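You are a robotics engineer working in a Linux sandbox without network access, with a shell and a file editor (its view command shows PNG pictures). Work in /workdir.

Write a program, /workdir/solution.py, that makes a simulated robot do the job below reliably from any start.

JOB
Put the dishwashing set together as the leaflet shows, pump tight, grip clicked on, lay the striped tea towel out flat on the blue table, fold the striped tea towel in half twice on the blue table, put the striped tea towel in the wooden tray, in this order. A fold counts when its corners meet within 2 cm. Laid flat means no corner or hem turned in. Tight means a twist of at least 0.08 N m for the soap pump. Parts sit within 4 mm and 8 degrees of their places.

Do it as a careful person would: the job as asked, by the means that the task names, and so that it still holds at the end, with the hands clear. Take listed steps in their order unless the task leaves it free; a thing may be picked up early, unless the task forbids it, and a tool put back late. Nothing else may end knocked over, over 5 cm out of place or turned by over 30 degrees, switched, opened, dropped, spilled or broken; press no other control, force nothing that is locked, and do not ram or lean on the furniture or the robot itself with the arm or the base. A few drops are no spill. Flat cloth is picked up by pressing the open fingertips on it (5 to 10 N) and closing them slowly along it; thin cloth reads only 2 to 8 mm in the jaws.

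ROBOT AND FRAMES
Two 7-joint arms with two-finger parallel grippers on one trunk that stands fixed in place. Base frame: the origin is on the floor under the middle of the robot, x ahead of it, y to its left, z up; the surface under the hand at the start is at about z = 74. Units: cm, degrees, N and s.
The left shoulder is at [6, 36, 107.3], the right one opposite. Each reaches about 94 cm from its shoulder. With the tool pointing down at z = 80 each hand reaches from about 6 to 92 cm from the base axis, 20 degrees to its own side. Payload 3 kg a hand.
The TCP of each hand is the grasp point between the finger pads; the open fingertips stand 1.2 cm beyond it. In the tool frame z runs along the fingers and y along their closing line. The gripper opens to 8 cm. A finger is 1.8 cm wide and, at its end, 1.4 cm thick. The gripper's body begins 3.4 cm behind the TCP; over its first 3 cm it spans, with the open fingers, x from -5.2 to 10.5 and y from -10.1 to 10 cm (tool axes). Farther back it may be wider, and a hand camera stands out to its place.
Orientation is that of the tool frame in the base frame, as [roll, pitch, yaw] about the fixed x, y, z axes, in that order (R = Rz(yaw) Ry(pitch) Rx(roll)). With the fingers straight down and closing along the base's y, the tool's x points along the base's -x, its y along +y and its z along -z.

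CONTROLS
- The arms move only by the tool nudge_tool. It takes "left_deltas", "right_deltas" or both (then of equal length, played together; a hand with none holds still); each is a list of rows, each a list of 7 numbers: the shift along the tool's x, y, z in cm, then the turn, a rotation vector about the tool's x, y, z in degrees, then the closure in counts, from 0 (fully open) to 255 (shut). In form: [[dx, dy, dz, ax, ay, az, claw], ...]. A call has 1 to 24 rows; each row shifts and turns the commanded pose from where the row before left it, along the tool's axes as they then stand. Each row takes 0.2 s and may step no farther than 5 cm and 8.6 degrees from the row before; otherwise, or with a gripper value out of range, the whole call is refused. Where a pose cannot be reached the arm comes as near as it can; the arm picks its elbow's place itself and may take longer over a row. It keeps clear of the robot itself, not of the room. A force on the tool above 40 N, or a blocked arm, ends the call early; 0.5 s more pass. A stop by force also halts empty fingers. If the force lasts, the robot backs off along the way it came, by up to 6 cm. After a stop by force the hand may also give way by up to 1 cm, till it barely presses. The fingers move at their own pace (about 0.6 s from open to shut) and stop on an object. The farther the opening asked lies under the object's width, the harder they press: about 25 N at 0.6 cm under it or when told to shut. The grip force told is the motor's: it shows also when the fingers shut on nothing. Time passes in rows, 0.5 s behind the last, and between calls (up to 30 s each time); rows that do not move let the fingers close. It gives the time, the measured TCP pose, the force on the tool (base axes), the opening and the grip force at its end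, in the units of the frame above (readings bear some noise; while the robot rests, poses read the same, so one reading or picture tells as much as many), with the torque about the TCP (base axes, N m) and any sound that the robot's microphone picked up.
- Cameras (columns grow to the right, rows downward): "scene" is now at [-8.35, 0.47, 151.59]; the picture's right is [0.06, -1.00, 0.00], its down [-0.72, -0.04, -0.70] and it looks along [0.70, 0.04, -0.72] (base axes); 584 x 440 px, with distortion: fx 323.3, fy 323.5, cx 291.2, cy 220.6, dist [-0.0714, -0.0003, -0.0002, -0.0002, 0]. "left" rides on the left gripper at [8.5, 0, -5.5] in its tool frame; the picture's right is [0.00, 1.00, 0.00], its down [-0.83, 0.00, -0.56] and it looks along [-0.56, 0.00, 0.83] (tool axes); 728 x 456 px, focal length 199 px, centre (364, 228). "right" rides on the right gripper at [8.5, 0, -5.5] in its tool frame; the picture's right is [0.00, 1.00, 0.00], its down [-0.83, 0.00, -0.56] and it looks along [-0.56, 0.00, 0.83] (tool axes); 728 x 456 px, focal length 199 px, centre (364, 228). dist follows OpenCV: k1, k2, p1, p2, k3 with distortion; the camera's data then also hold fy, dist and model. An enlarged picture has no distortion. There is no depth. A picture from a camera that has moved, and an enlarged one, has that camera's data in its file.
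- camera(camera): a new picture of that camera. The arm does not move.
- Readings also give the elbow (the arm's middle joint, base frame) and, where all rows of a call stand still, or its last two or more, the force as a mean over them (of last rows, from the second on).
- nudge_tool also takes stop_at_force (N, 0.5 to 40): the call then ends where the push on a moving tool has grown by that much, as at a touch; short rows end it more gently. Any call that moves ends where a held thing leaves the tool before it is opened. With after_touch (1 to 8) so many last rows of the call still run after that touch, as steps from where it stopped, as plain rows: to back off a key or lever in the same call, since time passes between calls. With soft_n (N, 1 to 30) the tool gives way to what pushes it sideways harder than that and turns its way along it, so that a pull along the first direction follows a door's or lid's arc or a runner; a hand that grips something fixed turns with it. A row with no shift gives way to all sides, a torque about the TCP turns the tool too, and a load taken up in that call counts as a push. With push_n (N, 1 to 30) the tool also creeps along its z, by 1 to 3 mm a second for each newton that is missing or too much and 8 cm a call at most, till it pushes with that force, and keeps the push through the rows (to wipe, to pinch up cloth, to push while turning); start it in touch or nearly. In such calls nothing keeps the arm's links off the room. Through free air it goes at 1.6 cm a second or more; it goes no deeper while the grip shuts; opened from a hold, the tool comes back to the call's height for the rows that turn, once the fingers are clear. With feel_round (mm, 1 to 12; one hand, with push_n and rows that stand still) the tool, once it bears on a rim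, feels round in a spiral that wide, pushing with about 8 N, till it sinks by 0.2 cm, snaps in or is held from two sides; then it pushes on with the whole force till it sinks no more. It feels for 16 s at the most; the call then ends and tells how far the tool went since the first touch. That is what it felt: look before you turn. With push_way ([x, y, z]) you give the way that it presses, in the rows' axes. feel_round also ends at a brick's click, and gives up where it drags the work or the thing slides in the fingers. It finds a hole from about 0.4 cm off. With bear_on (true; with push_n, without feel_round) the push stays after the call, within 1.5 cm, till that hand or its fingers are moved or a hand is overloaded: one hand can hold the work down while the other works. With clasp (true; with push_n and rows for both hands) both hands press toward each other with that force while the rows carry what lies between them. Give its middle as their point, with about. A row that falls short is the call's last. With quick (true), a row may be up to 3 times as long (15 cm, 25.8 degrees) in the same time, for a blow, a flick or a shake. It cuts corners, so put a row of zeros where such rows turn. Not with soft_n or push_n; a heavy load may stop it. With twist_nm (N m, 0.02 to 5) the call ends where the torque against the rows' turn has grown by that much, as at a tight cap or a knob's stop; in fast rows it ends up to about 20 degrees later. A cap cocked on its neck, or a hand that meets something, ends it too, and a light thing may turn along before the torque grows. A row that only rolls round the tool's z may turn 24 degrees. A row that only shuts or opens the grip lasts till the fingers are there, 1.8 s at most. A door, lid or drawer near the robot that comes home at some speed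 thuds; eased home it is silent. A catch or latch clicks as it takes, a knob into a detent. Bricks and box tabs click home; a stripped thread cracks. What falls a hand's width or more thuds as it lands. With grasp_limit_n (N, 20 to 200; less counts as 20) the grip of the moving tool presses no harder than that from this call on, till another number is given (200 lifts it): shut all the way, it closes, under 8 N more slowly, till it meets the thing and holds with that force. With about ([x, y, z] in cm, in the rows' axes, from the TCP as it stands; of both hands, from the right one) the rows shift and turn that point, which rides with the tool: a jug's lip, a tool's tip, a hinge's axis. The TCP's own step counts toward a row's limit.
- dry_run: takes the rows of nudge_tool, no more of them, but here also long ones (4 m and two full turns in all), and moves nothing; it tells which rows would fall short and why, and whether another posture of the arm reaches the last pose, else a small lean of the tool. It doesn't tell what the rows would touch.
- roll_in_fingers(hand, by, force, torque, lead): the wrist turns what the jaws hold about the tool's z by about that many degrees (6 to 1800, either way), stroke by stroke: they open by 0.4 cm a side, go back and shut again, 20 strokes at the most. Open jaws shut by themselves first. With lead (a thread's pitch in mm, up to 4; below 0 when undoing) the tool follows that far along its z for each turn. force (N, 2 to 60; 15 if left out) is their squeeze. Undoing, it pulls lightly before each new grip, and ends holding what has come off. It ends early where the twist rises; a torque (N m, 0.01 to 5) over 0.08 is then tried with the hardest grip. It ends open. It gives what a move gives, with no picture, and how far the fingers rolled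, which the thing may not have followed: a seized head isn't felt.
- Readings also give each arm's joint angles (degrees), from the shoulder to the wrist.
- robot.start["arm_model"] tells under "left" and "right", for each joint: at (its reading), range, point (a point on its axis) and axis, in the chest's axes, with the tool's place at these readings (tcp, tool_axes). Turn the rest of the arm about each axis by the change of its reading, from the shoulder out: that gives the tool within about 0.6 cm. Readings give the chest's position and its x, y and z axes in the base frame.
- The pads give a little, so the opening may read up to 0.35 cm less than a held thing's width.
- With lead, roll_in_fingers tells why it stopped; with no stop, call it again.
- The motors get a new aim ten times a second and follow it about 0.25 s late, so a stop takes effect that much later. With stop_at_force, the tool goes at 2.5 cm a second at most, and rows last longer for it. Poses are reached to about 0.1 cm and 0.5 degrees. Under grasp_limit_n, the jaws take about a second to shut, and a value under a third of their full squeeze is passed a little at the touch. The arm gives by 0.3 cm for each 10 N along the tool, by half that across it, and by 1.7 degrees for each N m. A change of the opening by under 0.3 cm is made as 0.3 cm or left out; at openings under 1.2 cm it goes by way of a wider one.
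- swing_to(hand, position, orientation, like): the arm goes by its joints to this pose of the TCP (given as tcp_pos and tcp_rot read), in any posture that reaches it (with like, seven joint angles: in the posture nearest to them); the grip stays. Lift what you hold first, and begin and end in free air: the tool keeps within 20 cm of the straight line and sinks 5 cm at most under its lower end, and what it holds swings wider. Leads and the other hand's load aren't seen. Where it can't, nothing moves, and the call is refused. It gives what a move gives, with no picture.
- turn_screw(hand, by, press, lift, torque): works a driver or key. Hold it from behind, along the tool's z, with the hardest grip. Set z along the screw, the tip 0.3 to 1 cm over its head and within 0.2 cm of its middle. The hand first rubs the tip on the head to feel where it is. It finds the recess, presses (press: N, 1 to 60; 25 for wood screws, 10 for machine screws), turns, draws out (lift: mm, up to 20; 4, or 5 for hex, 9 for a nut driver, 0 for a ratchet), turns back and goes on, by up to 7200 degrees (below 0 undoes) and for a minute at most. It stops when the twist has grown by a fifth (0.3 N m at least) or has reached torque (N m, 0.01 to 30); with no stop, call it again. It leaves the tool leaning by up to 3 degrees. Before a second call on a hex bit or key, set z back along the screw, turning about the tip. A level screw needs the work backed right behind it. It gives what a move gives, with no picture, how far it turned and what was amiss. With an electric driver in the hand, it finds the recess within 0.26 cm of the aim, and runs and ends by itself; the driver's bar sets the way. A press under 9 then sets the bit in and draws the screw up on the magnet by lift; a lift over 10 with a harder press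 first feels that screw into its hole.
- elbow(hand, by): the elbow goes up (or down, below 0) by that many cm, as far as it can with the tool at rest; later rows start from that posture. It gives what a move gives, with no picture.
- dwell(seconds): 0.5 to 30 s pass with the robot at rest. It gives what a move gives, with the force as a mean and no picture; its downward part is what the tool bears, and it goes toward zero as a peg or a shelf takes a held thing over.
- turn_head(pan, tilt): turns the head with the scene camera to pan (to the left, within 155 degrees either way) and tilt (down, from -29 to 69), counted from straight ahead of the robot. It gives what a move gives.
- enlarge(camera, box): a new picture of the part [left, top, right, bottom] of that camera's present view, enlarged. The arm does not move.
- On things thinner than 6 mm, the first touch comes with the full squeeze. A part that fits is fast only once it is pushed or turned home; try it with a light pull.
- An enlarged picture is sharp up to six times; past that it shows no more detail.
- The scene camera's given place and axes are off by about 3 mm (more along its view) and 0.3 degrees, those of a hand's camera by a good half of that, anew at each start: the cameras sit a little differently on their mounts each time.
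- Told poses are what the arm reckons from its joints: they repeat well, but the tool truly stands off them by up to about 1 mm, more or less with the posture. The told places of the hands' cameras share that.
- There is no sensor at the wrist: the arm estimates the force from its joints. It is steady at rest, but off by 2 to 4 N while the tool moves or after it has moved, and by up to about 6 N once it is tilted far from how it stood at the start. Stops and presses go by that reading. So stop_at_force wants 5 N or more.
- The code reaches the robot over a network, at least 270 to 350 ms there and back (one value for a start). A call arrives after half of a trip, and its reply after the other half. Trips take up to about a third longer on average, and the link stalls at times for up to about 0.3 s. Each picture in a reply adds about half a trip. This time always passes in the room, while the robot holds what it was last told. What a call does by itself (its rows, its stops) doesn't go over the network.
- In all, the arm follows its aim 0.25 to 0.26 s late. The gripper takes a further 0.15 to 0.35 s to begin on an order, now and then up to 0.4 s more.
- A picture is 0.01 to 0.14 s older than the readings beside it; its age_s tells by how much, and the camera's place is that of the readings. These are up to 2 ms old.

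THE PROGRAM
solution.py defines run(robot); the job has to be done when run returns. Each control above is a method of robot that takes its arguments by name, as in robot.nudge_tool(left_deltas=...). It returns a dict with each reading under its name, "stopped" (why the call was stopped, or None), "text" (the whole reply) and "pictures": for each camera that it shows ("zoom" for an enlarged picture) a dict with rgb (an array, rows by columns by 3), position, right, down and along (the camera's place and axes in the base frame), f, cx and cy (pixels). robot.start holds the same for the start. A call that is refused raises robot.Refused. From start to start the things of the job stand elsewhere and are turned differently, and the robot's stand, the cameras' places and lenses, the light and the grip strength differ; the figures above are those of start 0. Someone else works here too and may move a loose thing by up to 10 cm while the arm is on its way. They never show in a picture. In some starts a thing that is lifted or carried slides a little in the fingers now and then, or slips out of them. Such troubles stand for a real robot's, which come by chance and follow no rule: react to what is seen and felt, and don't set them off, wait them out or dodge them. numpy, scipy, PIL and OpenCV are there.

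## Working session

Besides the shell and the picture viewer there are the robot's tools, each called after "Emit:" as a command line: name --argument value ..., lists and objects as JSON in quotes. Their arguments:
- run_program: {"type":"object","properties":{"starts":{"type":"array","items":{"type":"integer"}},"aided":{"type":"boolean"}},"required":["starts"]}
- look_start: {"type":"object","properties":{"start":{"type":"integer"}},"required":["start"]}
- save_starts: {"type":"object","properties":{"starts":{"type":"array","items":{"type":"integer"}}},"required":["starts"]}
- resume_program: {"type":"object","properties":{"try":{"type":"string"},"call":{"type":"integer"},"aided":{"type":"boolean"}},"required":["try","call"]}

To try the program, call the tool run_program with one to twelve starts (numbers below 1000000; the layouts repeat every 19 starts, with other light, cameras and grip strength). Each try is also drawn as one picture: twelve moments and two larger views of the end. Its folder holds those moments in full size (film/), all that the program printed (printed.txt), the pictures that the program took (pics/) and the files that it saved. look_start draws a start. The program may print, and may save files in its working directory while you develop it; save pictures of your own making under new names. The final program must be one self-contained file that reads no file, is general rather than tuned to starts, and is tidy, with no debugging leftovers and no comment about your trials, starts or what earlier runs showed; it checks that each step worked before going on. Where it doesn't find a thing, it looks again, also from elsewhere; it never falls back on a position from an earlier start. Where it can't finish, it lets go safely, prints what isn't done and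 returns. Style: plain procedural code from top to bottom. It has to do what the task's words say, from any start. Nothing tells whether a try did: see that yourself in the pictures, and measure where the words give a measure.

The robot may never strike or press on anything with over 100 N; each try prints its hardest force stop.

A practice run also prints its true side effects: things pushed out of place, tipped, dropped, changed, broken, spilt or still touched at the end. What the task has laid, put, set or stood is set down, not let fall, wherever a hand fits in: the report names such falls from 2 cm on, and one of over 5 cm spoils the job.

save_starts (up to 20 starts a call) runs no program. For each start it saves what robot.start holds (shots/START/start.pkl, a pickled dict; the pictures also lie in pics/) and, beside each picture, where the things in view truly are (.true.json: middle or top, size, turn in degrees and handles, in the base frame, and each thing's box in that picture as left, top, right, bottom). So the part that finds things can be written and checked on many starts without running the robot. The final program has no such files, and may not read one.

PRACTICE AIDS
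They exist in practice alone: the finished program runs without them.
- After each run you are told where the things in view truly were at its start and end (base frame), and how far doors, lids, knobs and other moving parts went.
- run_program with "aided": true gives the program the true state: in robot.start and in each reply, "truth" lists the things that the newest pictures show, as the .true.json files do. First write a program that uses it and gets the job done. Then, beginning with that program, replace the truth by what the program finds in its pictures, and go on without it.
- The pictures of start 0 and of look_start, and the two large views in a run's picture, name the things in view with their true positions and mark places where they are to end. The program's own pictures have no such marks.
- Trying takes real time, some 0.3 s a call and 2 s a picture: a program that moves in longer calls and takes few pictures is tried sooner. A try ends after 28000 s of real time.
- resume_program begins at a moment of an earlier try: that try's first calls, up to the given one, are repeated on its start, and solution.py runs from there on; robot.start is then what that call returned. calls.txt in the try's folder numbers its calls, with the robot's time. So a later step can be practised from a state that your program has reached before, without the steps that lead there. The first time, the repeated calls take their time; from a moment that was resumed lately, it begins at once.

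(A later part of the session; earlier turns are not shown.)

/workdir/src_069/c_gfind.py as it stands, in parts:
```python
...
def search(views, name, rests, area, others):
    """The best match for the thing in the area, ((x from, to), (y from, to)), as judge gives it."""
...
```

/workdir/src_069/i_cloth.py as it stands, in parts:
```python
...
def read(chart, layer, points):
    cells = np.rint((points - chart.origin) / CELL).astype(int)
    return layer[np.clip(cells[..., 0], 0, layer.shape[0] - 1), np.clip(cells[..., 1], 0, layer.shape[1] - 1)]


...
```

```bash
cd /workdir && python tl.py 069 2 3 6 7 8 9 11 12 14 15 17 18
```

```text
2 #0(.21) O@184 t39 p.58 #1(.30) t79 p.0 p.76 S39.0 COV17/.12 #2(.63) O@293 p.25/.28 S43.3 COV28/.01 #3(1.04) F1@368 p.65/.25 #4(.52)[P0.4] F2@456 p.29 R.54 #5(.26)[D1.5] O@533 t70 p.28 #6(.42) t44 p.22 S40.3 COV29/.10 #7(1.04) F1@643 p.26/.26 #8(.53)[P3.0] O@720 t97 p.29 #9(.36) t72 p.2 S34.4 COV24/-0.37 #10(.42) O@810 t91 p.5 #11(.32) t96 p.7 S35.0 COV19/-0.34 #12(.37) O@902 t79 p.59 #13(.46) #14(.41) O@953 t97 p.29 #15(.38) t31 p.59 S39.1 COV21/-0.48 #16(.58) O@1043 t92 p.28
3 #0(.23) O@181 t34 p.45 #1(.28) t29 p.25 S26.1 COV0/.57 #2(.53) O@279 t92 p.38 #3(.49) t76 p.33 S53.7 COV14/-0.67 #4(.42) t97 p.39 S42.9 COV27/.05 #5(1.04) F1@434 p.26/.62 #6(.56)[P3.9] O@514 t97 p.4 #7(.35) t93 p.21 S37.7 COV7/.79 #8(.41) O@606 t97 p.01 p.27 #9(.43) t97 p.29 S43.2 COV23/-0.05 #10(.94) O@727 p.48/.64 S43.9 COV25/-0.05 #11(1.05) F1@797 p.26/.81 #12(.53)[P1.0] F2@895 p.73 R.42 #13(.27)[D2.2] TRAY@976 p.34 #14(.25)[D1.8] DONE
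   #15(.24) O@1041 t93 p.2
6 #0(.24) O@203 t91 p1.25 #1(.40) t93 p.18 S51.6 COV15/-0.70 #2(.45) t99 p.23 S43.4 COV26/-0.01 #3(1.04) F1@368 p.68/.65 #4(.54)[P4.5] O@450 t99 p.31 #5(.38) t50 p.26 S29.9 COV0/.00 #6(.49) O@539 t88 p.52 #7(.54) t30 p.21 S45.8 COV13/.78 #8(.56) O@629 t51 p.26 #9(.47) #10(.40) O@681 t99 p.62 #11(.50) t99 p.26 S43.4 COV28/.04 #12(1.04) F1@800 p.26/.26 #13(.52)[P0.4] F2@886 p.86 R.47 #14(.26)[D1.2] TRAY@969 p.62 #15(.23)[D1.7] O@1019 t54 p.7 #16(.36) #17(.28) O@1066 t99 p.65 #18(.46) t99 p.0 p.26
7 #0(.19) O@188 t56 p1.21 #1(.47) t67 p.23 S50.3 COV13/.65 #2(.42) t92 p.2 S42.6 COV20/.31 #3(.76) O@323 t99 p.0 p.0 p.55 #4(.46) t92 p.59 S40.9 COV14/-0.06 #5(.46) O@442 t72 40N 40N 40N p1.01 #6(.40) #7(.34) O@504 t99 p.62 #8(.43) t32 p.55 S45.3 COV19/-0.82 #9(.47) O@591 t73 p.55 #10(.54) t69 p.27 S47.5 COV17/.64 #11(.52) t96 p.62 S42.4 COV24/.09 #12(1.04) F1@742 p.62/.27 #13(.52)[P2.6] F2@830 p.43 R.55 #14(.27)[D1.3] TRAY@906 p.31 #15(.25)[D1.4] DONE
   #16(.23) O@968 t71 p.35
8 #0(.21) O@221 t41 p.78 #1(.36) t45 p.41 S41.1 COV17/-0.59 #2(.45) O@308 t95 p.29 #3(.39) t34 p.0 p.0 p.31 S50.9 COV18/.28 #4(.51) t50 p.2 S38.9 COV24/-0.07 #5(.80) O@485 p.61/.26 S43.7 COV26/.02 #6(1.05) F1@557 40N p.26/.31 #7(.53)[P2.9] O@642 t87 p.42 #8(.37) t83 p.49 S30.8 COV0/-0.40 #9(.56) O@732 t79 p.53 #10(.50) #11(.43) O@790 t99 p.48 #12(.47) t99 p.65 S52.3 COV9/-0.80 #13(.41) t99 p.26 S41.8 COV24/-0.02 #14(1.04) O@947 p.65/.24 S39.2 COV27/-0.03
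9 #0(.25) O@169 t82 p.38 #1(.44) #2(.37) O@217 t99 p.85 #3(.37) t71 p.23 S48.1 COV12/-0.29 #4(.48) t96 p.3 S45.3 COV11/.36 #5(.31) O@351 t85 p.35 #6(.39) !!left_hand_cannot_get_at #7(.20) O@420 t68 p.25 #8(.34) #9(.24) O@474 t90 p.17 #10(.57) t99 p.25 S53.6 COV9/-0.76 #11(.46) t97 p.25 S43.0 COV27/-0.03 #12(1.04) F1@627 p.68/.25 !!towel_slipped_or_was_held !!move_was_refused:_it_found #13(.92)[P31.8] O@698 p.75/.25 S42.6 COV25/-0.04 #14(1.05) F1@784 p.28/.25 #15(.54)[P2.1] O@860 t95 p.17 #16(.30) t59 !!left_hand_fell_short #17(.29) O@940 t55 p.5 #18(.39) #19(.29) O@990 t92 p.6 #20(.35) t58 p.55 S43.4
11 #0(.23) O@223 t38 p1.41 #1(.25) t79 p.51 S32.6 COV28/.73 #2(.56) O@321 t99 p.57 #3(.53) t71 p.53 S52.6 COV16/.38 #4(.45) t97 p.55 S43.3 COV28/-0.02 #5(1.05) O@487 p.26/.66 S39.4 COV26/-0.00 #6(1.05) F1@581 p.66/.48 #7(.53)[P0.8] F2@669 p.77 R.24 R.24 R.24 !!fingers_did_not_get_both #8(.35)[D30.4] O@784 t83 p.24 #9(.50) #10(.45) O@838 t99 p.35 #11(.49) t43 p.22 S50.4 !!towel_slipped_or_was_held #12(.19) O@944 t74 p.66 #13(.19) !!left_hand_cannot_get_at #14(.16) O@1018 t79 p1.32 #15(.41) #16(.30) O@1078 t78 p.29
12 #0(.20) O@161 t81 p.53 #1(.39) t46 p.42 !!towel_slipped_or_was_held #2(.24) O@256 t99 p.63 #3(.31) t89 p.94 S48.1 COV19/-0.25 #4(.47) t32 p.32 !!towel_slipped_or_was_held #5(.24) O@408 t35 p1.05 #6(.24) !!left_hand_cannot_get_at #7(.21) O@483 t97 p.38 #8(.42) t99 p.45 S44.4 COV21/-0.17 #9(.67) O@575 p.35/.0 p.21 S44.2 COV22/-0.19 #10(.80) O@643 p.38/.7 S43.7 COV28/.09 #11(1.05) O@716 p.28/.32 S39.8 COV26/.03 #12(1.05) F1@801 p.28/.66 #13(.52)[P3.1] O@885 t99 p.28 #14(.49) t62 p.45 S53.9 COV8/.73 #15(.29) t54 p.45 !!towel_slipped_or_was_held
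14 #0(.19) O@221 t38 p.62 #1(.50) #2(.42) O@271 t92 p.26 #3(.49) t96 p.29 S52.6 COV7/.49 #4(.50) t43 p.22 S46.4 COV13/-0.72 #5(.38) O@428 t99 p.26 #6(.42) t62 p.7 S47.9 COV14/-0.22 #7(.52) t97 p.24 S45.3 COV9/.10 #8(.36) O@565 t66 p.22 #9(.53) t60 p.22 S51.9 COV19/.05 #10(.41) t78 p.61 S44.9 COV24/-0.31 #11(.79) O@730 p.54/.19 S43.2 COV26/-0.02 #12(1.05) F1@802 p.26/.26 #13(.52)[P0.9] O@881 t99 p.22 #14(.44) t92 p.29 S43.8 COV20/-0.23 #15(.72) O@972 p.29/.26 S43.5
15 #0(.22) O@171 t67 p.71 #1(.24) t56 p.56 !!towel_slipped_or_was_held #2(.23) O@273 t68 p.55 #3(.43) #4(.38) O@324 t99 p.23 #5(.48) t99 p.25 S51.1 COV9/-0.03 #6(.35) t62 p.76 S52.3 COV8/-0.77 #7(.39) t33 p.22 S37.6 COV22/.08 #8(.74) O@537 p.0/.31 p.5 S44.2 COV26/.09 #9(1.03) O@624 p.0/.29 p.45 !!towel_slipped_or_was_held #10(1.00) O@698 p.22/.57 S42.9 COV24/.10 #11(1.05) F1@772 p.44/.59 !!towel_slipped_or_was_held #12(.93)[P31.5] O@842 p.55/.3 S43.5 COV28/.01 #13(1.05) F1@919 p.65/.26 #14(.53)[P0.8] F2@1009 p.7 R.56 #15(.26)[D0.9] TRAY@1086 p.31 #16(.24)[D1.1] DONE
   #17(.24) O@1149 t91 p.47
17 #0(.22) O@224 t26 p1.38 #1(.33) #2(.26) O@274 t71 p1.12 #3(.46) t69 p.27 S44.5 COV7/.67 #4(.27) O@368 t97 p.19 #5(.32) t65 p.65 S47.5 COV10/-0.58 #6(.37) t92 40N p.42 S44.0 COV12/-0.39 #7(.48) O@510 p.27/.0 40N !!left_hand_was_stopped_on !!towel_was_not_seen !!towel_was_not_seen !!towel_was_not_seen !!towel_was_not_seen !!towel_was_not_seen !!towel_was_not_seen !!towel_was_not_seen !!towel_was_not_seen !!towel_was_not_seen !!towel_was_not_seen !!towel_was_not_seen !!towel_was_not_seen !!towel_was_not_seen
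18 #0(.19) O@204 t39 p.48 #1(.38) t55 p.31 S45.3 COV14/.63 #2(.45) O@293 t96 p.28 #3(.48) t97 p.28 S53.6 COV18/-0.26 #4(.46) t97 p.25 S44.4 COV28/-0.08 #5(1.04) F1@454 p.42/.59 #6(.53)[P1.4] F2@545 p.45 R1.23 #7(.32)[D16.5] O@625 t50 p.22 #8(.39) #9(.34) O@678 t99 p.45 #10(.38) t99 p.0 p.0 p.22 S49.4 COV15/-0.55 #11(.40) t97 p.0 p.28 S43.1 COV19/-0.44 #12(.65) O@858 t89 p.39 #13(.38) t56 p.45 S50.8 COV15/-0.05 #14(.48) t99 p.28
```

```bash
cd /workdir && for s in 2 3 6 7 8 9 11 12 14 15 18; do echo "== $s"; awk '/>> fold_across/{f=1} f&&/fold plan|pinch|released|chart #|folded|flat /{print} /folded|flat \[/{f=0}' runs/069_start$s/log.txt | cut -c1-210; done
```

```text
== 2
 373.5 fold plan -0.71 ['right', 'left'] [4 48] [4 11]
 406.6 pinch 0.65 0.25 [75.5 12.2 74.1] [44.0 14.4 74.1] [43.0 -26.2 74.1] [74.6 -26.7 74.1] open 0.9 top 75.9 D 51.24
 430.9 released ('right', 'left') {'wipe': (0, -4.5)} [74.7 -0.8 74.3] [43.4 0.8 74.2] [43.2 0.5 74.1] [74.9 -0.5 74.1] open 0.51 top 74.8 D 31.72
 450.6 chart #4 area 0.52 [74.7 -0.8 74.3] [43.4 0.8 74.2] [43.2 0.5 74.1] [74.9 -0.5 74.1] open 0.51 top 74.8 D 31.72
 450.6 folded [23.1 32.1] [22.8 22.6 22.2 22.6 22.4 22.2 22.8 22.6 22.4 23.0 22.6 22.8] [31.8 31.9 31.8 32.0 31.8 31.8 31.8 32.0 32.0 31.8 32.0 31.8]
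 649.1 fold plan -0.67 ['right', 'left'] [4 43] [4 11]
 679.0 pinch 0.26 0.26 [74.6 -23.3 74.7] [42.8 -21.6 74.1] [43.6 17.5 74.1] [74.3 17.2 75.5] open 0.91 top 76.3 D 51.24
 701.5 released ('right', 'left') {'wipe': (0, -4.5)} [74.0 0.5 74.1] [42.2 0.3 74.3] [40.9 -1.2 74.3] [71.5 -0.1 75.7] open 0.52 top 75.7 D 33.14
 720.4 chart #8 area 0.53 [74.0 0.5 74.1] [42.2 0.3 74.3] [40.9 -1.2 74.3] [71.5 -0.1 75.7] open 0.52 top 75.7 D 33.14
 720.4 folded [23.2 33.5] [22.8 23.0 22.6 22.6 23.0 22.6 22.6 22.6 22.6 22.6 23.2 22.8] [31.8 31.8 32.0 32.2 32.0 32.2 32.4 32.6 32.8 32.8 33.0 33.2]
== 3
 440.0 fold plan -0.58 ['right', 'left'] [4 48] [4 11]
 472.3 pinch 0.26 0.62 [80.1 10.8 74.1] [48.6 12.6 74.1] [46.1 -27.3 74.1] [77.1 -29.7 74.1] open 0.9 top 75.9 D 51.06
 495.6 released ('right', 'left') {'wipe': (0, -4.5)} [78.8 -2.0 74.2] [47.4 -1.9 74.3] [47.2 1.8 74.1] [78.5 1.9 74.2] open 0.56 top 75.0 D 31.83
 514.3 chart #6 area 0.56 [78.8 -2.0 74.2] [47.4 -1.9 74.3] [47.2 1.8 74.1] [78.5 1.9 74.2] open 0.56 top 75.0 D 31.83
 514.3 folded [25.0 31.8] [24.6 24.8 24.4 24.8 24.6 24.2 24.6 24.4 24.4 24.4 24.4 24.6] [31.4 31.6 32.0 31.8 31.8 31.8 31.8 31.8 31.8 31.8 31.8 32.0]
 803.3 fold plan -0.09 ['right', 'left'] [4 39] [4 11]
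 838.9 pinch 0.26 0.81 [48.1 -28.0 74.1] [79.6 -26.6 74.8] [78.0 13.9 74.2] [46.4 12.3 74.1] open 0.91 top 75.9 D 51.47
 863.1 released ('right', 'left') {'wipe': (0, -4.5)} [46.5 -0.6 74.1] [78.3 0.0 74.1] [78.6 0.3 74.3] [47.0 0.3 74.1] open 0.5 top 75.7 D 32.11
 889.0 chart #12 area 0.53 [46.5 -0.6 74.1] [78.3 0.0 74.1] [78.6 0.3 74.3] [47.0 0.3 74.1] open 0.5 top 75.7 D 32.11
 889.0 folded [23.5 32.2] [23.2 23.0 23.2 23.0 23.0 23.4 23.2 23.2 23.4 23.2 23.4 23.4] [32.0 32.0 32.2 32.0 31.8 31.8 32.0 32.0 32.0 31.8 31.8 32.0]
== 6
 374.2 fold plan -0.75 ['right', 'left'] [9 43] [9 11]
 404.0 pinch 0.68 0.65 [39.7 -26.8 74.1] [71.2 -27.2 74.1] [71.9 13.3 74.1] [40.1 13.7 74.2] open 0.91 top 76.0 D 51.43
 429.3 released ('right', 'left') {'wipe': (0, -4.5)} [43.5 2.5 74.1] [75.0 0.3 74.1] [72.8 0.7 74.3] [41.2 -1.3 74.3] open 0.53 top 75.9 D 33.84
 450.7 chart #4 area 0.54 [43.5 2.5 74.1] [75.0 0.3 74.1] [72.8 0.7 74.3] [41.2 -1.3 74.3] open 0.53 top 75.9 D 33.84
 450.7 folded [24.6 33.6] [21.4 24.4 23.8 23.8 23.2 23.0 23.0 22.8 22.8 23.0 23.0 22.8] [31.8 31.8 32.0 32.4 32.4 32.8 32.8 33.0 33.0 33.2 33.6 29.8]
 806.8 fold plan -0.81 ['right', 'left'] [9 48] [9 11]
 834.1 pinch 0.26 0.26 [71.1 -27.3 74.1] [39.5 -26.2 74.1] [40.5 13.6 74.1] [72.0 13.2 74.1] open 0.9 top 76.0 D 51.08
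 858.1 released ('right', 'left') {'wipe': (0, -4.5)} [73.7 0.6 74.1] [42.1 0.3 74.1] [42.1 0.6 74.2] [73.5 0.9 74.1] open 0.52 top 75.0 D 31.60
 879.9 chart #13 area 0.52 [73.7 0.6 74.1] [42.1 0.3 74.1] [42.1 0.6 74.2] [73.5 0.9 74.1] open 0.52 top 75.0 D 31.60
 879.9 folded [23.2 32.0] [23.4 23.4 22.8 23.0 23.0 22.6 23.0 22.6 22.6 23.0 22.6 22.8] [31.8 32.0 31.8 31.8 31.8 31.8 31.8 31.8 31.8 31.8 31.8 32.0]
== 7
 747.5 fold plan -0.92 ['left', 'right'] [38 48] [38 11]
 779.0 pinch 0.62 0.27 [35.2 24.5 74.1] [65.5 22.0 76.5] [63.5 -17.7 74.1] [32.2 -15.5 74.1] open 0.9 top 76.5 D 50.81
 803.9 released ('left', 'right') {'wipe': (0, -4.5)} [37.5 10.5 74.5] [68.0 9.8 76.6] [68.6 10.2 74.1] [37.1 10.2 74.5] open 0.51 top 76.6 D 31.50
 824.6 chart #13 area 0.52 [37.5 10.5 74.5] [68.0 9.8 76.6] [68.6 10.2 74.1] [37.1 10.2 74.5] open 0.51 top 76.6 D 31.50
 824.6 folded [23.2 32.2] [22.6 22.8 23.0 22.6 22.8 23.0 22.6 23.0 23.2 22.8 23.4 23.2] [32.0 32.0 31.8 32.0 32.0 32.0 31.8 32.0 32.0 32.0 32.0 32.2]
== 8
 564.4 fold plan -0.93 ['left', 'right'] [38 48] [38 11]
 600.3 pinch 0.26 0.31 [58.3 -22.8 74.1] [26.5 -22.2 74.1] [25.3 16.0 74.4] [56.8 17.8 74.1] open 0.89 top 76.0 D 50.94
 623.4 released ('left', 'right') {'wipe': (0, -4.5)} [63.2 5.2 74.1] [31.7 5.4 74.1] [29.7 3.3 74.3] [61.0 5.5 74.2] open 0.51 top 75.6 D 33.55
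 642.1 chart #7 area 0.53 [63.2 5.2 74.1] [31.7 5.4 74.1] [29.7 3.3 74.3] [61.0 5.5 74.2] open 0.51 top 75.6 D 33.55
 642.1 folded [23.0 33.4] [22.8 22.8 22.6 22.6 22.9 22.4 22.6 22.6 22.6 22.6 22.6 22.0] [31.6 33.4 33.2 33.2 33.0 33.0 32.8 32.8 32.8 32.6 32.4 31.8]
== 9
 632.6 fold plan -0.69 ['right', 'left'] [4 48] [4 16]
 662.2 pinch 0.68 0.25 [73.8 -6.4 74.1] [42.0 -6.1 74.1] [42.2 -46.4 74.2] [73.5 -46.6 75.1] open 0.91 top 75.9 D 51.32
 668.5 released ('right',) {} [73.8 -6.3 74.1] [42.0 -5.9 74.1] [42.2 -46.2 74.2] [73.2 -46.4 75.1] open 0.88 top 78.0 D 51.13
 673.1 released ('left',) {} [73.8 -6.3 74.1] [42.0 -5.9 74.1] [42.2 -46.2 74.2] [73.2 -46.4 75.1] open 0.88 top 77.2 D 51.13
 698.9 chart #13 area 0.92 [73.8 -6.3 74.1] [42.0 -5.9 74.1] [42.2 -46.2 74.2] [73.2 -46.4 75.1] open 0.88 top 77.2 D 51.13
 698.9 folded [41.2 33.8] [14.0 40.2 40.6 40.4 40.2 40.8 40.6 40.4 40.8 41.0 40.4 40.4] [31.8 31.6 31.8 31.6 31.6 31.8 32.0 32.0 31.8 31.6 31.6 31.6]
 791.0 fold plan -0.69 ['right', 'left'] [4 48] [4 16]
 817.5 pinch 0.28 0.25 [39.8 -7.6 74.2] [71.5 -4.1 74.3] [75.0 -45.2 74.1] [43.3 -46.8 74.1] open 0.9 top 76.0 D 51.51
 839.7 released ('right', 'left') {'wipe': (0, -4.5)} [39.5 -18.3 74.5] [71.1 -14.1 74.4] [72.6 -14.7 74.1] [41.1 -16.9 74.8] open 0.53 top 75.3 D 33.30
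 860.8 chart #15 area 0.54 [39.5 -18.3 74.5] [71.1 -14.1 74.4] [72.6 -14.7 74.1] [41.1 -16.9 74.8] open 0.53 top 75.3 D 33.30
 860.8 folded [24.2 34.6] [15.5 22.9 22.9 22.6 22.7 22.9 22.9 22.4 22.5 22.9 23.3 23.5] [31.9 31.9 32.1 32.3 32.9 33.5 33.9 33.9 33.7 33.7 33.5 32.9]
== 11
 587.0 fold plan -0.76 ['left', 'right'] [38 48] [38 16]
 617.4 pinch 0.66 0.48 [40.4 18.5 74.2] [72.0 17.8 74.1] [71.7 -22.2 74.1] [40.6 -21.2 75.1] open 0.91 top 75.9 D 51.34
 641.8 released ('left', 'right') {'wipe': (0, -4.5)} [42.4 10.6 74.5] [74.0 10.0 74.3] [74.4 9.4 74.1] [42.9 10.2 74.1] open 0.53 top 75.1 D 32.02
 663.0 chart #7 area 0.53 [42.4 10.6 74.5] [74.0 10.0 74.3] [74.4 9.4 74.1] [42.9 10.2 74.1] open 0.53 top 75.1 D 32.02
 663.0 folded [23.4 33.2] [23.1 23.2 23.0 22.8 23.2 23.0 23.0 23.4 23.2 23.0 23.4 23.2] [32.4 32.2 32.2 32.0 32.0 32.0 31.8 32.0 32.2 32.1 32.0 32.0]
== 12
 808.2 fold plan -0.51 ['right', 'left'] [9 48] [9 11]
 840.5 pinch 0.28 0.66 [35.0 3.2 74.1] [66.5 3.0 74.9] [66.9 -36.8 74.6] [36.3 -36.7 75.9] open 0.9 top 76.0 D 51.17
 863.7 released ('right', 'left') {'wipe': (0, -4.5)} [38.1 -9.3 74.3] [68.8 -9.6 76.2] [69.4 -9.6 75.4] [40.1 -11.7 74.1] open 0.52 top 76.2 D 31.32
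 885.1 chart #13 area 0.52 [38.1 -9.3 74.3] [68.8 -9.6 76.2] [69.4 -9.6 75.4] [40.1 -11.7 74.1] open 0.52 top 76.2 D 31.32
 885.1 folded [23.4 32.2] [23.0 23.0 23.2 23.0 23.0 23.4 23.0 23.2 23.6 23.2 23.4 23.4] [30.8 30.8 30.6 30.6 30.6 31.4 31.8 31.8 31.8 31.8 31.8 32.0]
== 14
 808.0 fold plan -0.81 ['left', 'right'] [38 48] [38 11]
 837.2 pinch 0.26 0.26 [25.8 22.4 74.1] [57.1 22.6 74.1] [58.1 -17.2 74.6] [26.7 -17.9 74.1] open 0.91 top 76.0 D 51.10
 861.4 released ('left', 'right') {'wipe': (0, -4.5)} [32.9 10.2 74.8] [62.8 9.7 77.0] [63.5 9.4 76.6] [32.9 9.7 74.5] open 0.5 top 77.1 D 30.67
 881.4 chart #13 area 0.52 [32.9 10.2 74.8] [62.8 9.7 77.0] [63.5 9.4 76.6] [32.9 9.7 74.5] open 0.5 top 77.1 D 30.67
 881.4 folded [23.2 32.8] [17.4 23.0 22.8 22.6 23.2 23.2 23.0 23.4 23.4 23.0 23.2 23.2] [29.2 29.2 29.4 31.8 31.8 31.8 31.8 31.8 31.8 31.8 31.8 32.0]
== 15
 778.0 fold plan -0.76 ['left', 'right'] [38 48] [38 16]
 806.6 pinch 0.44 0.59 [38.5 18.7 74.1] [70.0 16.3 75.3] [67.5 -24.0 74.1] [37.4 -20.7 75.5] open 0.91 top 75.9 D 51.62
 812.8 released ('right',) {} [38.5 19.1 74.1] [69.9 16.7 75.3] [67.6 -23.8 74.1] [37.4 -20.7 75.5] open 0.91 top 78.0 D 51.84
 817.5 released ('left',) {} [38.5 19.1 74.1] [69.9 16.7 75.3] [67.6 -23.8 74.1] [37.4 -20.7 75.5] open 0.91 top 76.9 D 51.84
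 842.8 chart #12 area 0.93 [38.5 19.1 74.1] [69.9 16.7 75.3] [67.6 -23.8 74.1] [37.4 -20.7 75.5] open 0.91 top 76.9 D 51.84
 842.8 folded [41.3 33.2] [41.1 41.1 40.9 40.7 41.1 41.1 40.9 41.1 41.3 40.9 40.7 40.5] [31.7 31.6 31.5 31.7 31.4 31.9 31.9 31.6 31.7 31.8 31.4 31.5]
 925.5 fold plan -0.76 ['left', 'right'] [38 48] [38 16]
 956.7 pinch 0.65 0.26 [72.4 19.2 74.1] [40.6 20.3 74.1] [38.7 -19.9 74.3] [70.2 -21.3 74.1] open 0.91 top 76.0 D 51.62
 983.7 released ('left', 'right') {'wipe': (0, -4.5)} [74.3 10.4 74.6] [42.7 10.8 74.2] [42.5 10.4 74.1] [74.2 9.6 74.4] open 0.5 top 75.4 D 31.80
1003.0 chart #14 area 0.53 [74.3 10.4 74.6] [42.7 10.8 74.2] [42.5 10.4 74.1] [74.2 9.6 74.4] open 0.5 top 75.4 D 31.80
1003.0 folded [23.3 32.4] [23.4 23.4 23.0 23.2 23.0 22.8 23.3 22.8 22.8 23.2 23.0 23.0] [32.0 31.8 31.8 31.8 31.8 31.8 31.8 32.0 32.2 32.0 32.0 32.4]
== 18
 460.0 fold plan -0.73 ['right', 'left'] [4 48] [4 11]
 492.5 pinch 0.42 0.59 [75.3 -26.9 74.1] [43.4 -26.9 74.1] [42.4 13.6 74.1] [73.8 13.4 74.6] open 0.91 top 75.9 D 52.18
 520.4 released ('right', 'left') {'wipe': (0, -4.5)} [74.4 0.4 74.1] [42.5 0.3 74.1] [41.8 0.8 74.2] [73.2 0.8 74.7] open 0.53 top 75.7 D 32.60
 539.7 chart #6 area 0.53 [74.4 0.4 74.1] [42.5 0.3 74.1] [41.8 0.8 74.2] [73.2 0.8 74.7] open 0.53 top 75.7 D 32.60
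 539.7 folded [23.2 32.6] [23.4 23.0 23.0 22.8 22.8 23.0 22.8 22.8 22.8 22.8 23.0 23.2] [32.0 31.8 32.0 32.2 32.2 32.4 32.4 32.4 32.6 32.6 32.4 32.4]
```

```bash
cd /workdir && cat > /tmp/t60.py <<'E'
import cv2,numpy as np
L=[(2,4),(2,8),(3,6),(3,12),(6,4),(6,13),(7,13),(8,7),(9,15),(11,7),(12,13),(14,13),(15,14),(18,6),(2,5),(6,15)]
ims=[]
for s,k in L:
    im=cv2.imread(f'runs/069_start{s}/chart{k:02d}.jpg'); h,w=im.shape[:2]
    im=im[:,w//2-150:w//2+150].copy(); cv2.putText(im,f'{s}#{k}',(3,16),0,.6,(0,0,255),2); ims.append(im)
cv2.imwrite('v.png',np.vstack([np.hstack(ims[i:i+6]+[ims[0]*0]*(6-len(ims[i:i+6]))) for i in range(0,len(ims),6)]))
E
python /tmp/t60.py
```

```text
(no output)
```

View /workdir/v.png

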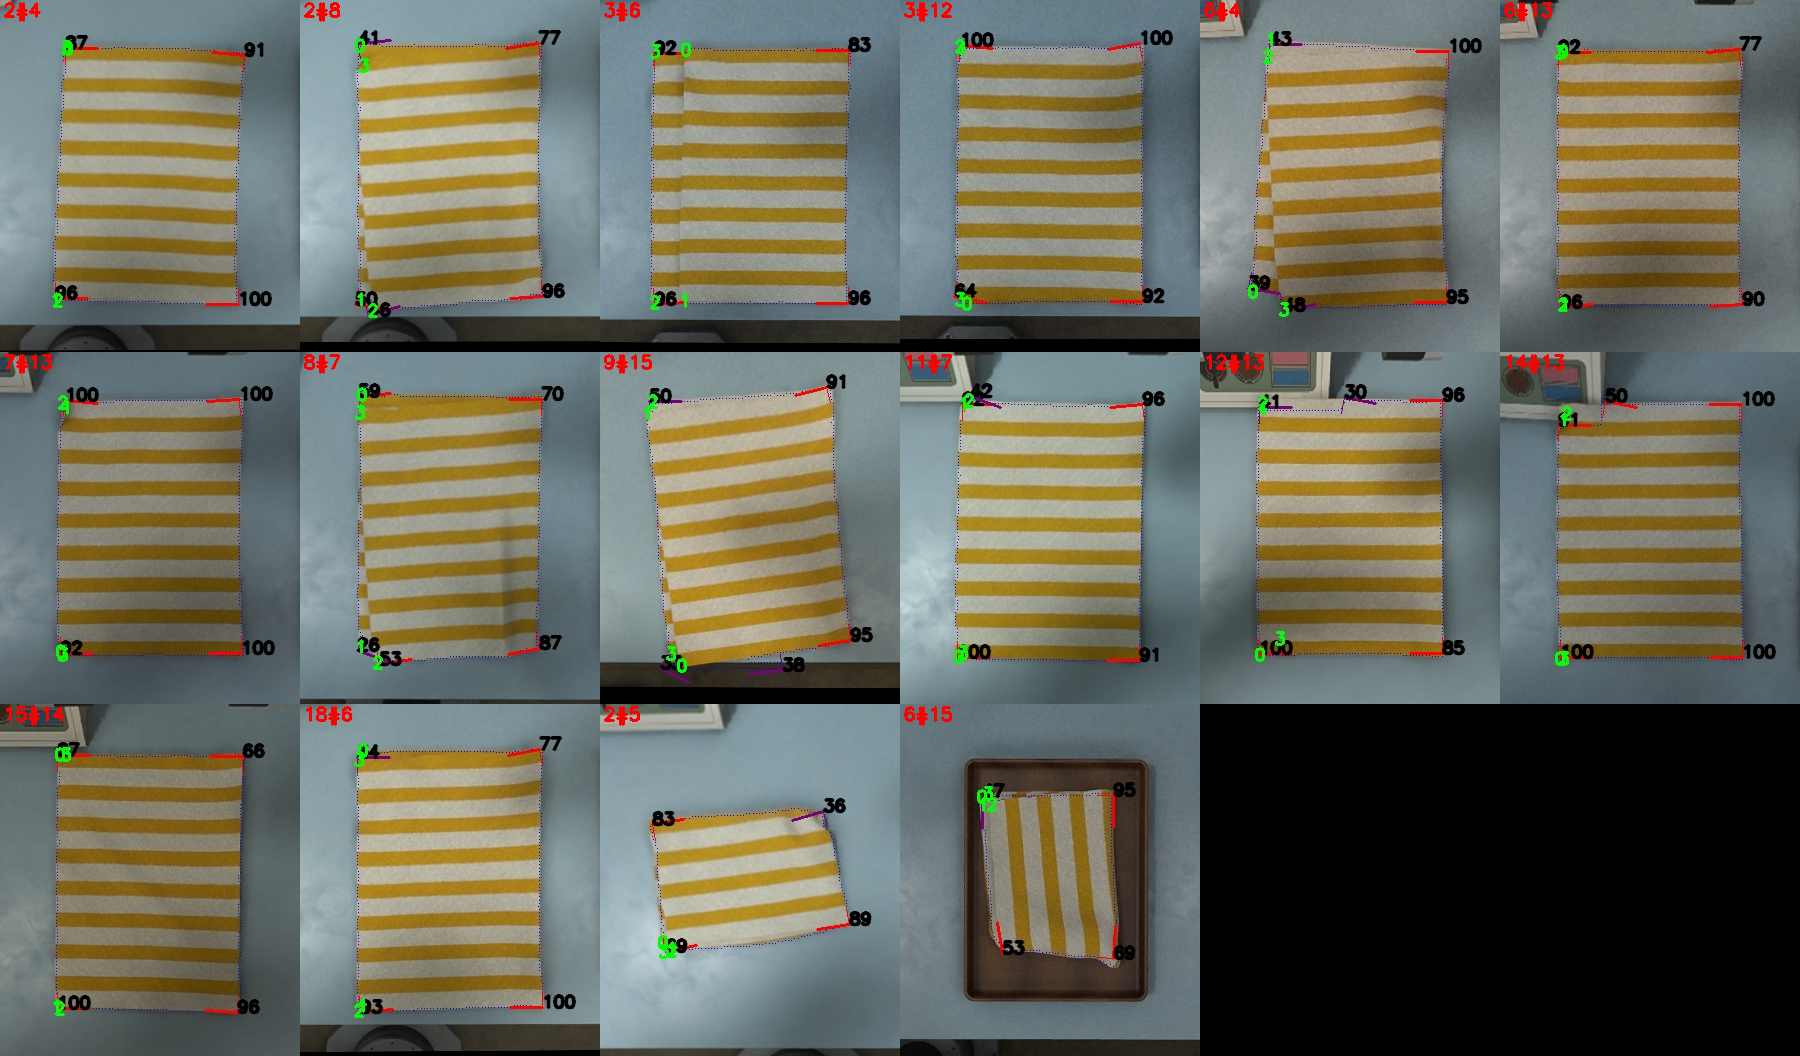

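```bash
cd /workdir; cat > /tmp/t61.py <<'E'
import re,glob,numpy as np
def corners(l):
    c=re.findall(r'\[(-?[\d.]+) (-?[\d.]+) (-?[\d.]+)\]',l.split(' open ')[0]); return np.array(c[-4:],float)
rows=[]
for f in sorted(glob.glob('runs/06[0-9]_start*/log.txt')):
    L=open(f).read().split('\n')
    for i,l in enumerate(L):
        if '>> fold_across' not in l: continue
        ch=[x for x in L[:i] if 'chart #' in x][-1]; C0=corners(ch)
        takes=[];pin=None;rel=None;pr=None
        for x in L[i+1:]:
            if '>> ' in x or 'chart #' in x: break
            if ' take ' in x: takes.append(x)
            if ' pressed ' in x and pr is None: pr=x
            if ' pinch ' in x: pin=x
            if 'released' in x and 'wipe' in x: rel=x
        if not rel or len(takes)!=2 or len(C0)<4: continue
        C1=corners(rel); Cp=corners(pin); w=[float(v) for v in pin.split('pinch ')[1].split()[:2]]
        for t,wi in zip(takes,w):
            h=t.split()[2]; p=np.array(re.findall(r'\[(.*?)\]',t)[0].split(),float)
            E=[(0,3),(1,2)]; e=min(E,key=lambda e:np.linalg.norm(C0[list(e),:2].mean(0)-p[:2]))
            b,tp=sorted(e,key=lambda k:C0[k,1]); u=C0[tp,:2]-C0[b,:2]; n=np.linalg.norm(u); u/=n
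            off=(p[:2]-(C0[tp,:2]+C0[b,:2])/2)@u
            mv=[(Cp[k,:2]-C0[k,:2])@u for k in(b,tp)]
            near=p[0]<C0[:,0].mean()
            T=re.search(h[0]+r' \[[^\]]*\] F(\[[^\]]*\]) T(\[[^\]]*\])',pr or '')
            print(f[5:17].replace('/l','').replace('/',''),l.split()[0],h[0],'near' if near else 'far ','off %.2f len %.1f'%(off,n),'drawn b %.1f t %.1f'%(mv[0],-mv[1]),'w',wi,'tilt',p[4],'=> b-t %.1f'%(C1[b,1]-C1[tp,1]),'dx %.1f'%(C1[b,0]-C1[tp,0]),T.group(2) if T else '')
E
python /tmp/t61.py
```

```text
066_start38 1100.4 l far  off -0.06 len 44.9 drawn b 2.3 t 2.4 w 0.26 tilt 3.0 => b-t -3.7 dx -4.5 
066_start38 1100.4 r near off 0.24 len 44.7 drawn b 2.3 t 2.1 w 0.26 tilt -0.0 => b-t -0.7 dx -0.3 
066_start41 959.3 r far  off 0.51 len 45.2 drawn b 2.3 t 2.3 w 0.26 tilt 12.0 => b-t -0.6 dx 0.5 
066_start41 959.3 l near off 0.55 len 44.9 drawn b 2.3 t 2.3 w 0.22 tilt 36.0 => b-t 0.2 dx 0.0 
066_start41 1561.0 r far  off 0.20 len 44.4 drawn b 1.9 t 2.0 w 0.26 tilt -0.0 => b-t -0.9 dx 1.2 
066_start41 1561.0 l near off 0.25 len 44.3 drawn b 2.2 t 2.0 w 0.26 tilt 12.0 => b-t -0.4 dx 0.7 
067_start61 852.4 l far  off 0.95 len 45.0 drawn b 2.5 t 1.9 w 0.28 tilt 0.0 => b-t 0.0 dx 0.4 
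067_start61 852.4 r near off 0.89 len 44.1 drawn b 2.5 t 1.4 w 0.25 tilt 0.0 => b-t -0.2 dx -0.4 
067_start62 892.7 l far  off 0.19 len 44.6 drawn b 2.6 t 2.0 w 0.25 tilt 0.0 => b-t -0.3 dx -0.8 
067_start62 892.7 r near off 0.60 len 44.2 drawn b 2.4 t 1.7 w 0.25 tilt 0.0 => b-t -0.4 dx -0.7 
067_start63 970.5 l far  off 0.06 len 44.1 drawn b 2.5 t 2.2 w 0.24 tilt 0.0 => b-t -2.1 dx -2.5 
067_start63 970.5 r near off 0.39 len 44.5 drawn b 2.3 t 1.8 w 0.24 tilt 0.0 => b-t -0.7 dx -0.6 
067_start68 970.6 l far  off 0.68 len 44.3 drawn b 2.5 t 3.9 w 0.26 tilt -0.0 => b-t 1.9 dx -2.6 
067_start68 970.6 r near off 0.47 len 44.6 drawn b 2.3 t 1.7 w 0.26 tilt -0.0 => b-t -0.6 dx -2.0 
067_start68 1313.5 l far  off 0.45 len 45.1 drawn b 2.1 t 2.6 w 0.7 tilt -0.0 => b-t -0.5 dx 0.2 
067_start68 1313.5 r near off 0.29 len 44.0 drawn b 2.3 t 2.3 w 0.26 tilt -0.0 => b-t -2.3 dx 1.9 
067_start72 1391.2 l far  off 0.19 len 45.1 drawn b 2.1 t 2.5 w 0.26 tilt 0.0 => b-t -0.6 dx 0.5 
067_start72 1391.2 r near off 0.02 len 44.4 drawn b 2.1 t 1.8 w 0.26 tilt 0.0 => b-t -0.7 dx 0.4 
067_start75 1148.1 l far  off 0.59 len 44.6 drawn b 2.5 t 3.0 w 0.26 tilt 9.0 => b-t 2.9 dx -2.5 
067_start75 1148.1 r near off 0.46 len 45.1 drawn b 2.4 t 1.6 w 0.25 tilt 12.0 => b-t -0.9 dx -2.8 
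067_start75 1488.7 l far  off 0.24 len 45.2 drawn b 2.2 t 3.8 w 0.34 tilt 12.0 => b-t 1.9 dx -2.1 
067_start75 1488.7 r near off 0.41 len 44.3 drawn b 2.2 t 1.8 w 0.25 tilt 12.0 => b-t 0.2 dx -2.2 
068_start0 646.0 l far  off 0.17 len 45.4 drawn b 2.5 t 2.2 w 0.26 tilt -0.0 => b-t -0.6 dx -0.6 [0.1, -0.2, 0.0]
068_start0 646.0 r near off 0.24 len 44.6 drawn b 2.1 t 1.9 w 0.26 tilt 12.0 => b-t -0.5 dx -0.2 [-0.12, 0.02, 0.14]
068_start1 1330.1 r far  off 0.59 len 44.7 drawn b 2.5 t 2.3 w 0.26 tilt -0.0 => b-t 0.1 dx 0.5 [-0.23, 0.21, -0.02]
068_start1 1330.1 l near off 0.18 len 44.6 drawn b 2.0 t 2.2 w 0.26 tilt -0.0 => b-t -0.4 dx 0.3 [-0.18, -0.18, -0.12]
068_start13 463.6 l far  off 0.40 len 44.8 drawn b 2.2 t 2.4 w 0.66 tilt 12.0 => b-t -1.1 dx -0.2 [0.02, 0.0, 0.11]
068_start13 463.6 r near off 0.79 len 44.8 drawn b 2.3 t 2.0 w 0.78 tilt 12.0 => b-t -0.6 dx 0.1 [-0.21, 0.21, -0.04]
068_start13 1305.0 l far  off 0.70 len 44.8 drawn b 2.2 t 1.5 w 0.27 tilt 9.0 => b-t -0.6 dx 0.4 [0.0, 0.18, 0.05]
068_start13 1305.0 r near off 0.60 len 44.8 drawn b 2.5 t 1.9 w 0.3 tilt 12.0 => b-t -0.5 dx 0.2 [-0.02, 0.01, 0.03]
068_start3 940.9 r far  off 0.71 len 45.0 drawn b 2.7 t 2.2 w 0.26 tilt 9.0 => b-t -0.5 dx 0.3 [-0.08, 0.08, -0.17]
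068_start3 940.9 l near off 0.54 len 44.5 drawn b 2.1 t 2.3 w 0.79 tilt 24.0 => b-t -0.1 dx 0.3 [-0.33, 0.0, 0.01]
069_start11 581.2 l far  off 0.59 len 45.0 drawn b 2.3 t 2.7 w 0.66 tilt -0.0 => b-t -0.6 dx 0.4 [-0.2, 0.2, 0.06]
069_start11 581.2 r near off 0.34 len 44.3 drawn b 2.4 t 2.2 w 0.48 tilt -0.0 => b-t -0.4 dx 0.5 [-0.17, 0.0, 0.03]
069_start12 801.2 r far  off 0.60 len 44.8 drawn b 2.7 t 2.3 w 0.28 tilt 24.0 => b-t 0.0 dx 0.6 [-0.09, 0.04, 0.05]
069_start12 801.2 l near off 0.14 len 44.1 drawn b 1.9 t 2.3 w 0.66 tilt 12.0 => b-t -2.4 dx 2.0 [0.07, 0.02, -0.02]
069_start14 802.7 l far  off 0.53 len 44.8 drawn b 2.6 t 2.4 w 0.26 tilt 15.0 => b-t -0.3 dx 0.7 [-0.07, -0.04, -0.05]
069_start14 802.7 r near off 0.41 len 44.7 drawn b 2.4 t 2.0 w 0.26 tilt 12.0 => b-t -0.5 dx 0.0 [0.18, -0.04, 0.15]
069_start15 919.5 l far  off 0.44 len 45.4 drawn b 2.4 t 2.5 w 0.65 tilt -0.0 => b-t -0.8 dx -0.1 [-0.22, 0.15, -0.02]
069_start15 919.5 r near off 0.21 len 44.5 drawn b 2.3 t 2.0 w 0.26 tilt -0.0 => b-t -0.4 dx -0.2 [0.18, 0.17, 0.05]
069_start18 454.4 r far  off 0.59 len 44.7 drawn b 2.3 t 2.1 w 0.42 tilt 0.0 => b-t -0.4 dx 1.2 [0.09, -0.01, 0.01]
069_start18 454.4 l near off 0.47 len 44.6 drawn b 2.0 t 2.1 w 0.59 tilt 12.0 => b-t -0.5 dx 0.7 [0.15, 0.34, -0.05]
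069_start2 368.1 r far  off 0.60 len 44.8 drawn b 2.6 t 3.3 w 0.65 tilt 0.0 => b-t 0.3 dx 0.2 [-0.39, 0.5, -0.05]
069_start2 368.1 l near off 0.46 len 44.7 drawn b 2.3 t 1.8 w 0.25 tilt 12.0 => b-t -0.3 dx -0.2 [-0.18, 0.37, -0.03]
069_start2 643.5 r far  off 0.98 len 44.0 drawn b 2.4 t 1.2 w 0.26 tilt 3.0 => b-t 0.6 dx 2.5 [-0.34, 0.43, 0.06]
069_start2 643.5 l near off 0.74 len 44.8 drawn b 2.4 t 3.3 w 0.26 tilt 12.0 => b-t 1.5 dx 1.3 [0.09, 0.29, 0.08]
069_start3 434.5 r far  off 0.59 len 44.5 drawn b 1.4 t 2.5 w 0.26 tilt 3.0 => b-t 3.9 dx -0.3 [-0.15, 0.3, 0.07]
069_start3 434.5 l near off 1.07 len 44.5 drawn b 1.9 t 2.6 w 0.62 tilt 12.0 => b-t 3.7 dx -0.2 [-0.21, 0.04, 0.06]
069_start3 797.9 r far  off 0.79 len 45.1 drawn b 2.6 t 2.0 w 0.26 tilt 6.0 => b-t -0.3 dx -0.3 [0.18, 0.19, -0.02]
069_start3 797.9 l near off 0.66 len 45.0 drawn b 2.3 t 2.4 w 0.81 tilt 12.0 => b-t -0.9 dx -0.5 [-0.2, 0.05, 0.09]
069_start6 368.4 r far  off 0.60 len 45.1 drawn b 2.5 t 2.1 w 0.68 tilt 0.0 => b-t -0.4 dx 2.2 [-0.21, -0.01, 0.22]
069_start6 368.4 l near off 0.69 len 44.9 drawn b 1.7 t 2.7 w 0.65 tilt 0.0 => b-t 3.8 dx 2.3 [0.19, 0.21, 0.08]
069_start6 800.3 r far  off 0.77 len 45.2 drawn b 2.7 t 2.0 w 0.26 tilt -0.0 => b-t -0.3 dx 0.2 [-0.3, 0.04, 0.13]
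069_start6 800.3 l near off 0.75 len 44.2 drawn b 2.2 t 2.2 w 0.26 tilt -0.0 => b-t -0.3 dx 0.0 [0.19, 0.07, -0.08]
069_start7 742.5 l far  off 0.87 len 44.0 drawn b 2.0 t 2.3 w 0.62 tilt -0.0 => b-t 0.4 dx 0.6 [-0.09, 0.04, 0.09]
069_start7 742.5 r near off 0.47 len 44.5 drawn b 2.5 t 1.9 w 0.27 tilt -0.0 => b-t -0.3 dx -0.4 [-0.18, 0.19, -0.06]
069_start8 557.4 l far  off 0.55 len 44.5 drawn b 2.1 t 1.8 w 0.26 tilt -0.0 => b-t -0.3 dx 2.2 [-0.17, -0.27, -0.09]
069_start8 557.4 r near off 0.70 len 44.8 drawn b 2.7 t 3.9 w 0.31 tilt -0.0 => b-t 2.1 dx 2.0 [0.07, -0.26, -0.02]
069_start9 784.0 r far  off 0.60 len 45.3 drawn b 2.7 t 1.4 w 0.28 tilt -0.0 => b-t -0.6 dx 1.5 [0.13, -0.26, -0.04]
069_start9 784.0 l near off 0.69 len 45.1 drawn b 2.4 t 3.4 w 0.25 tilt 12.0 => b-t 1.4 dx 1.6 [0.29, 0.06, 0.13]
```

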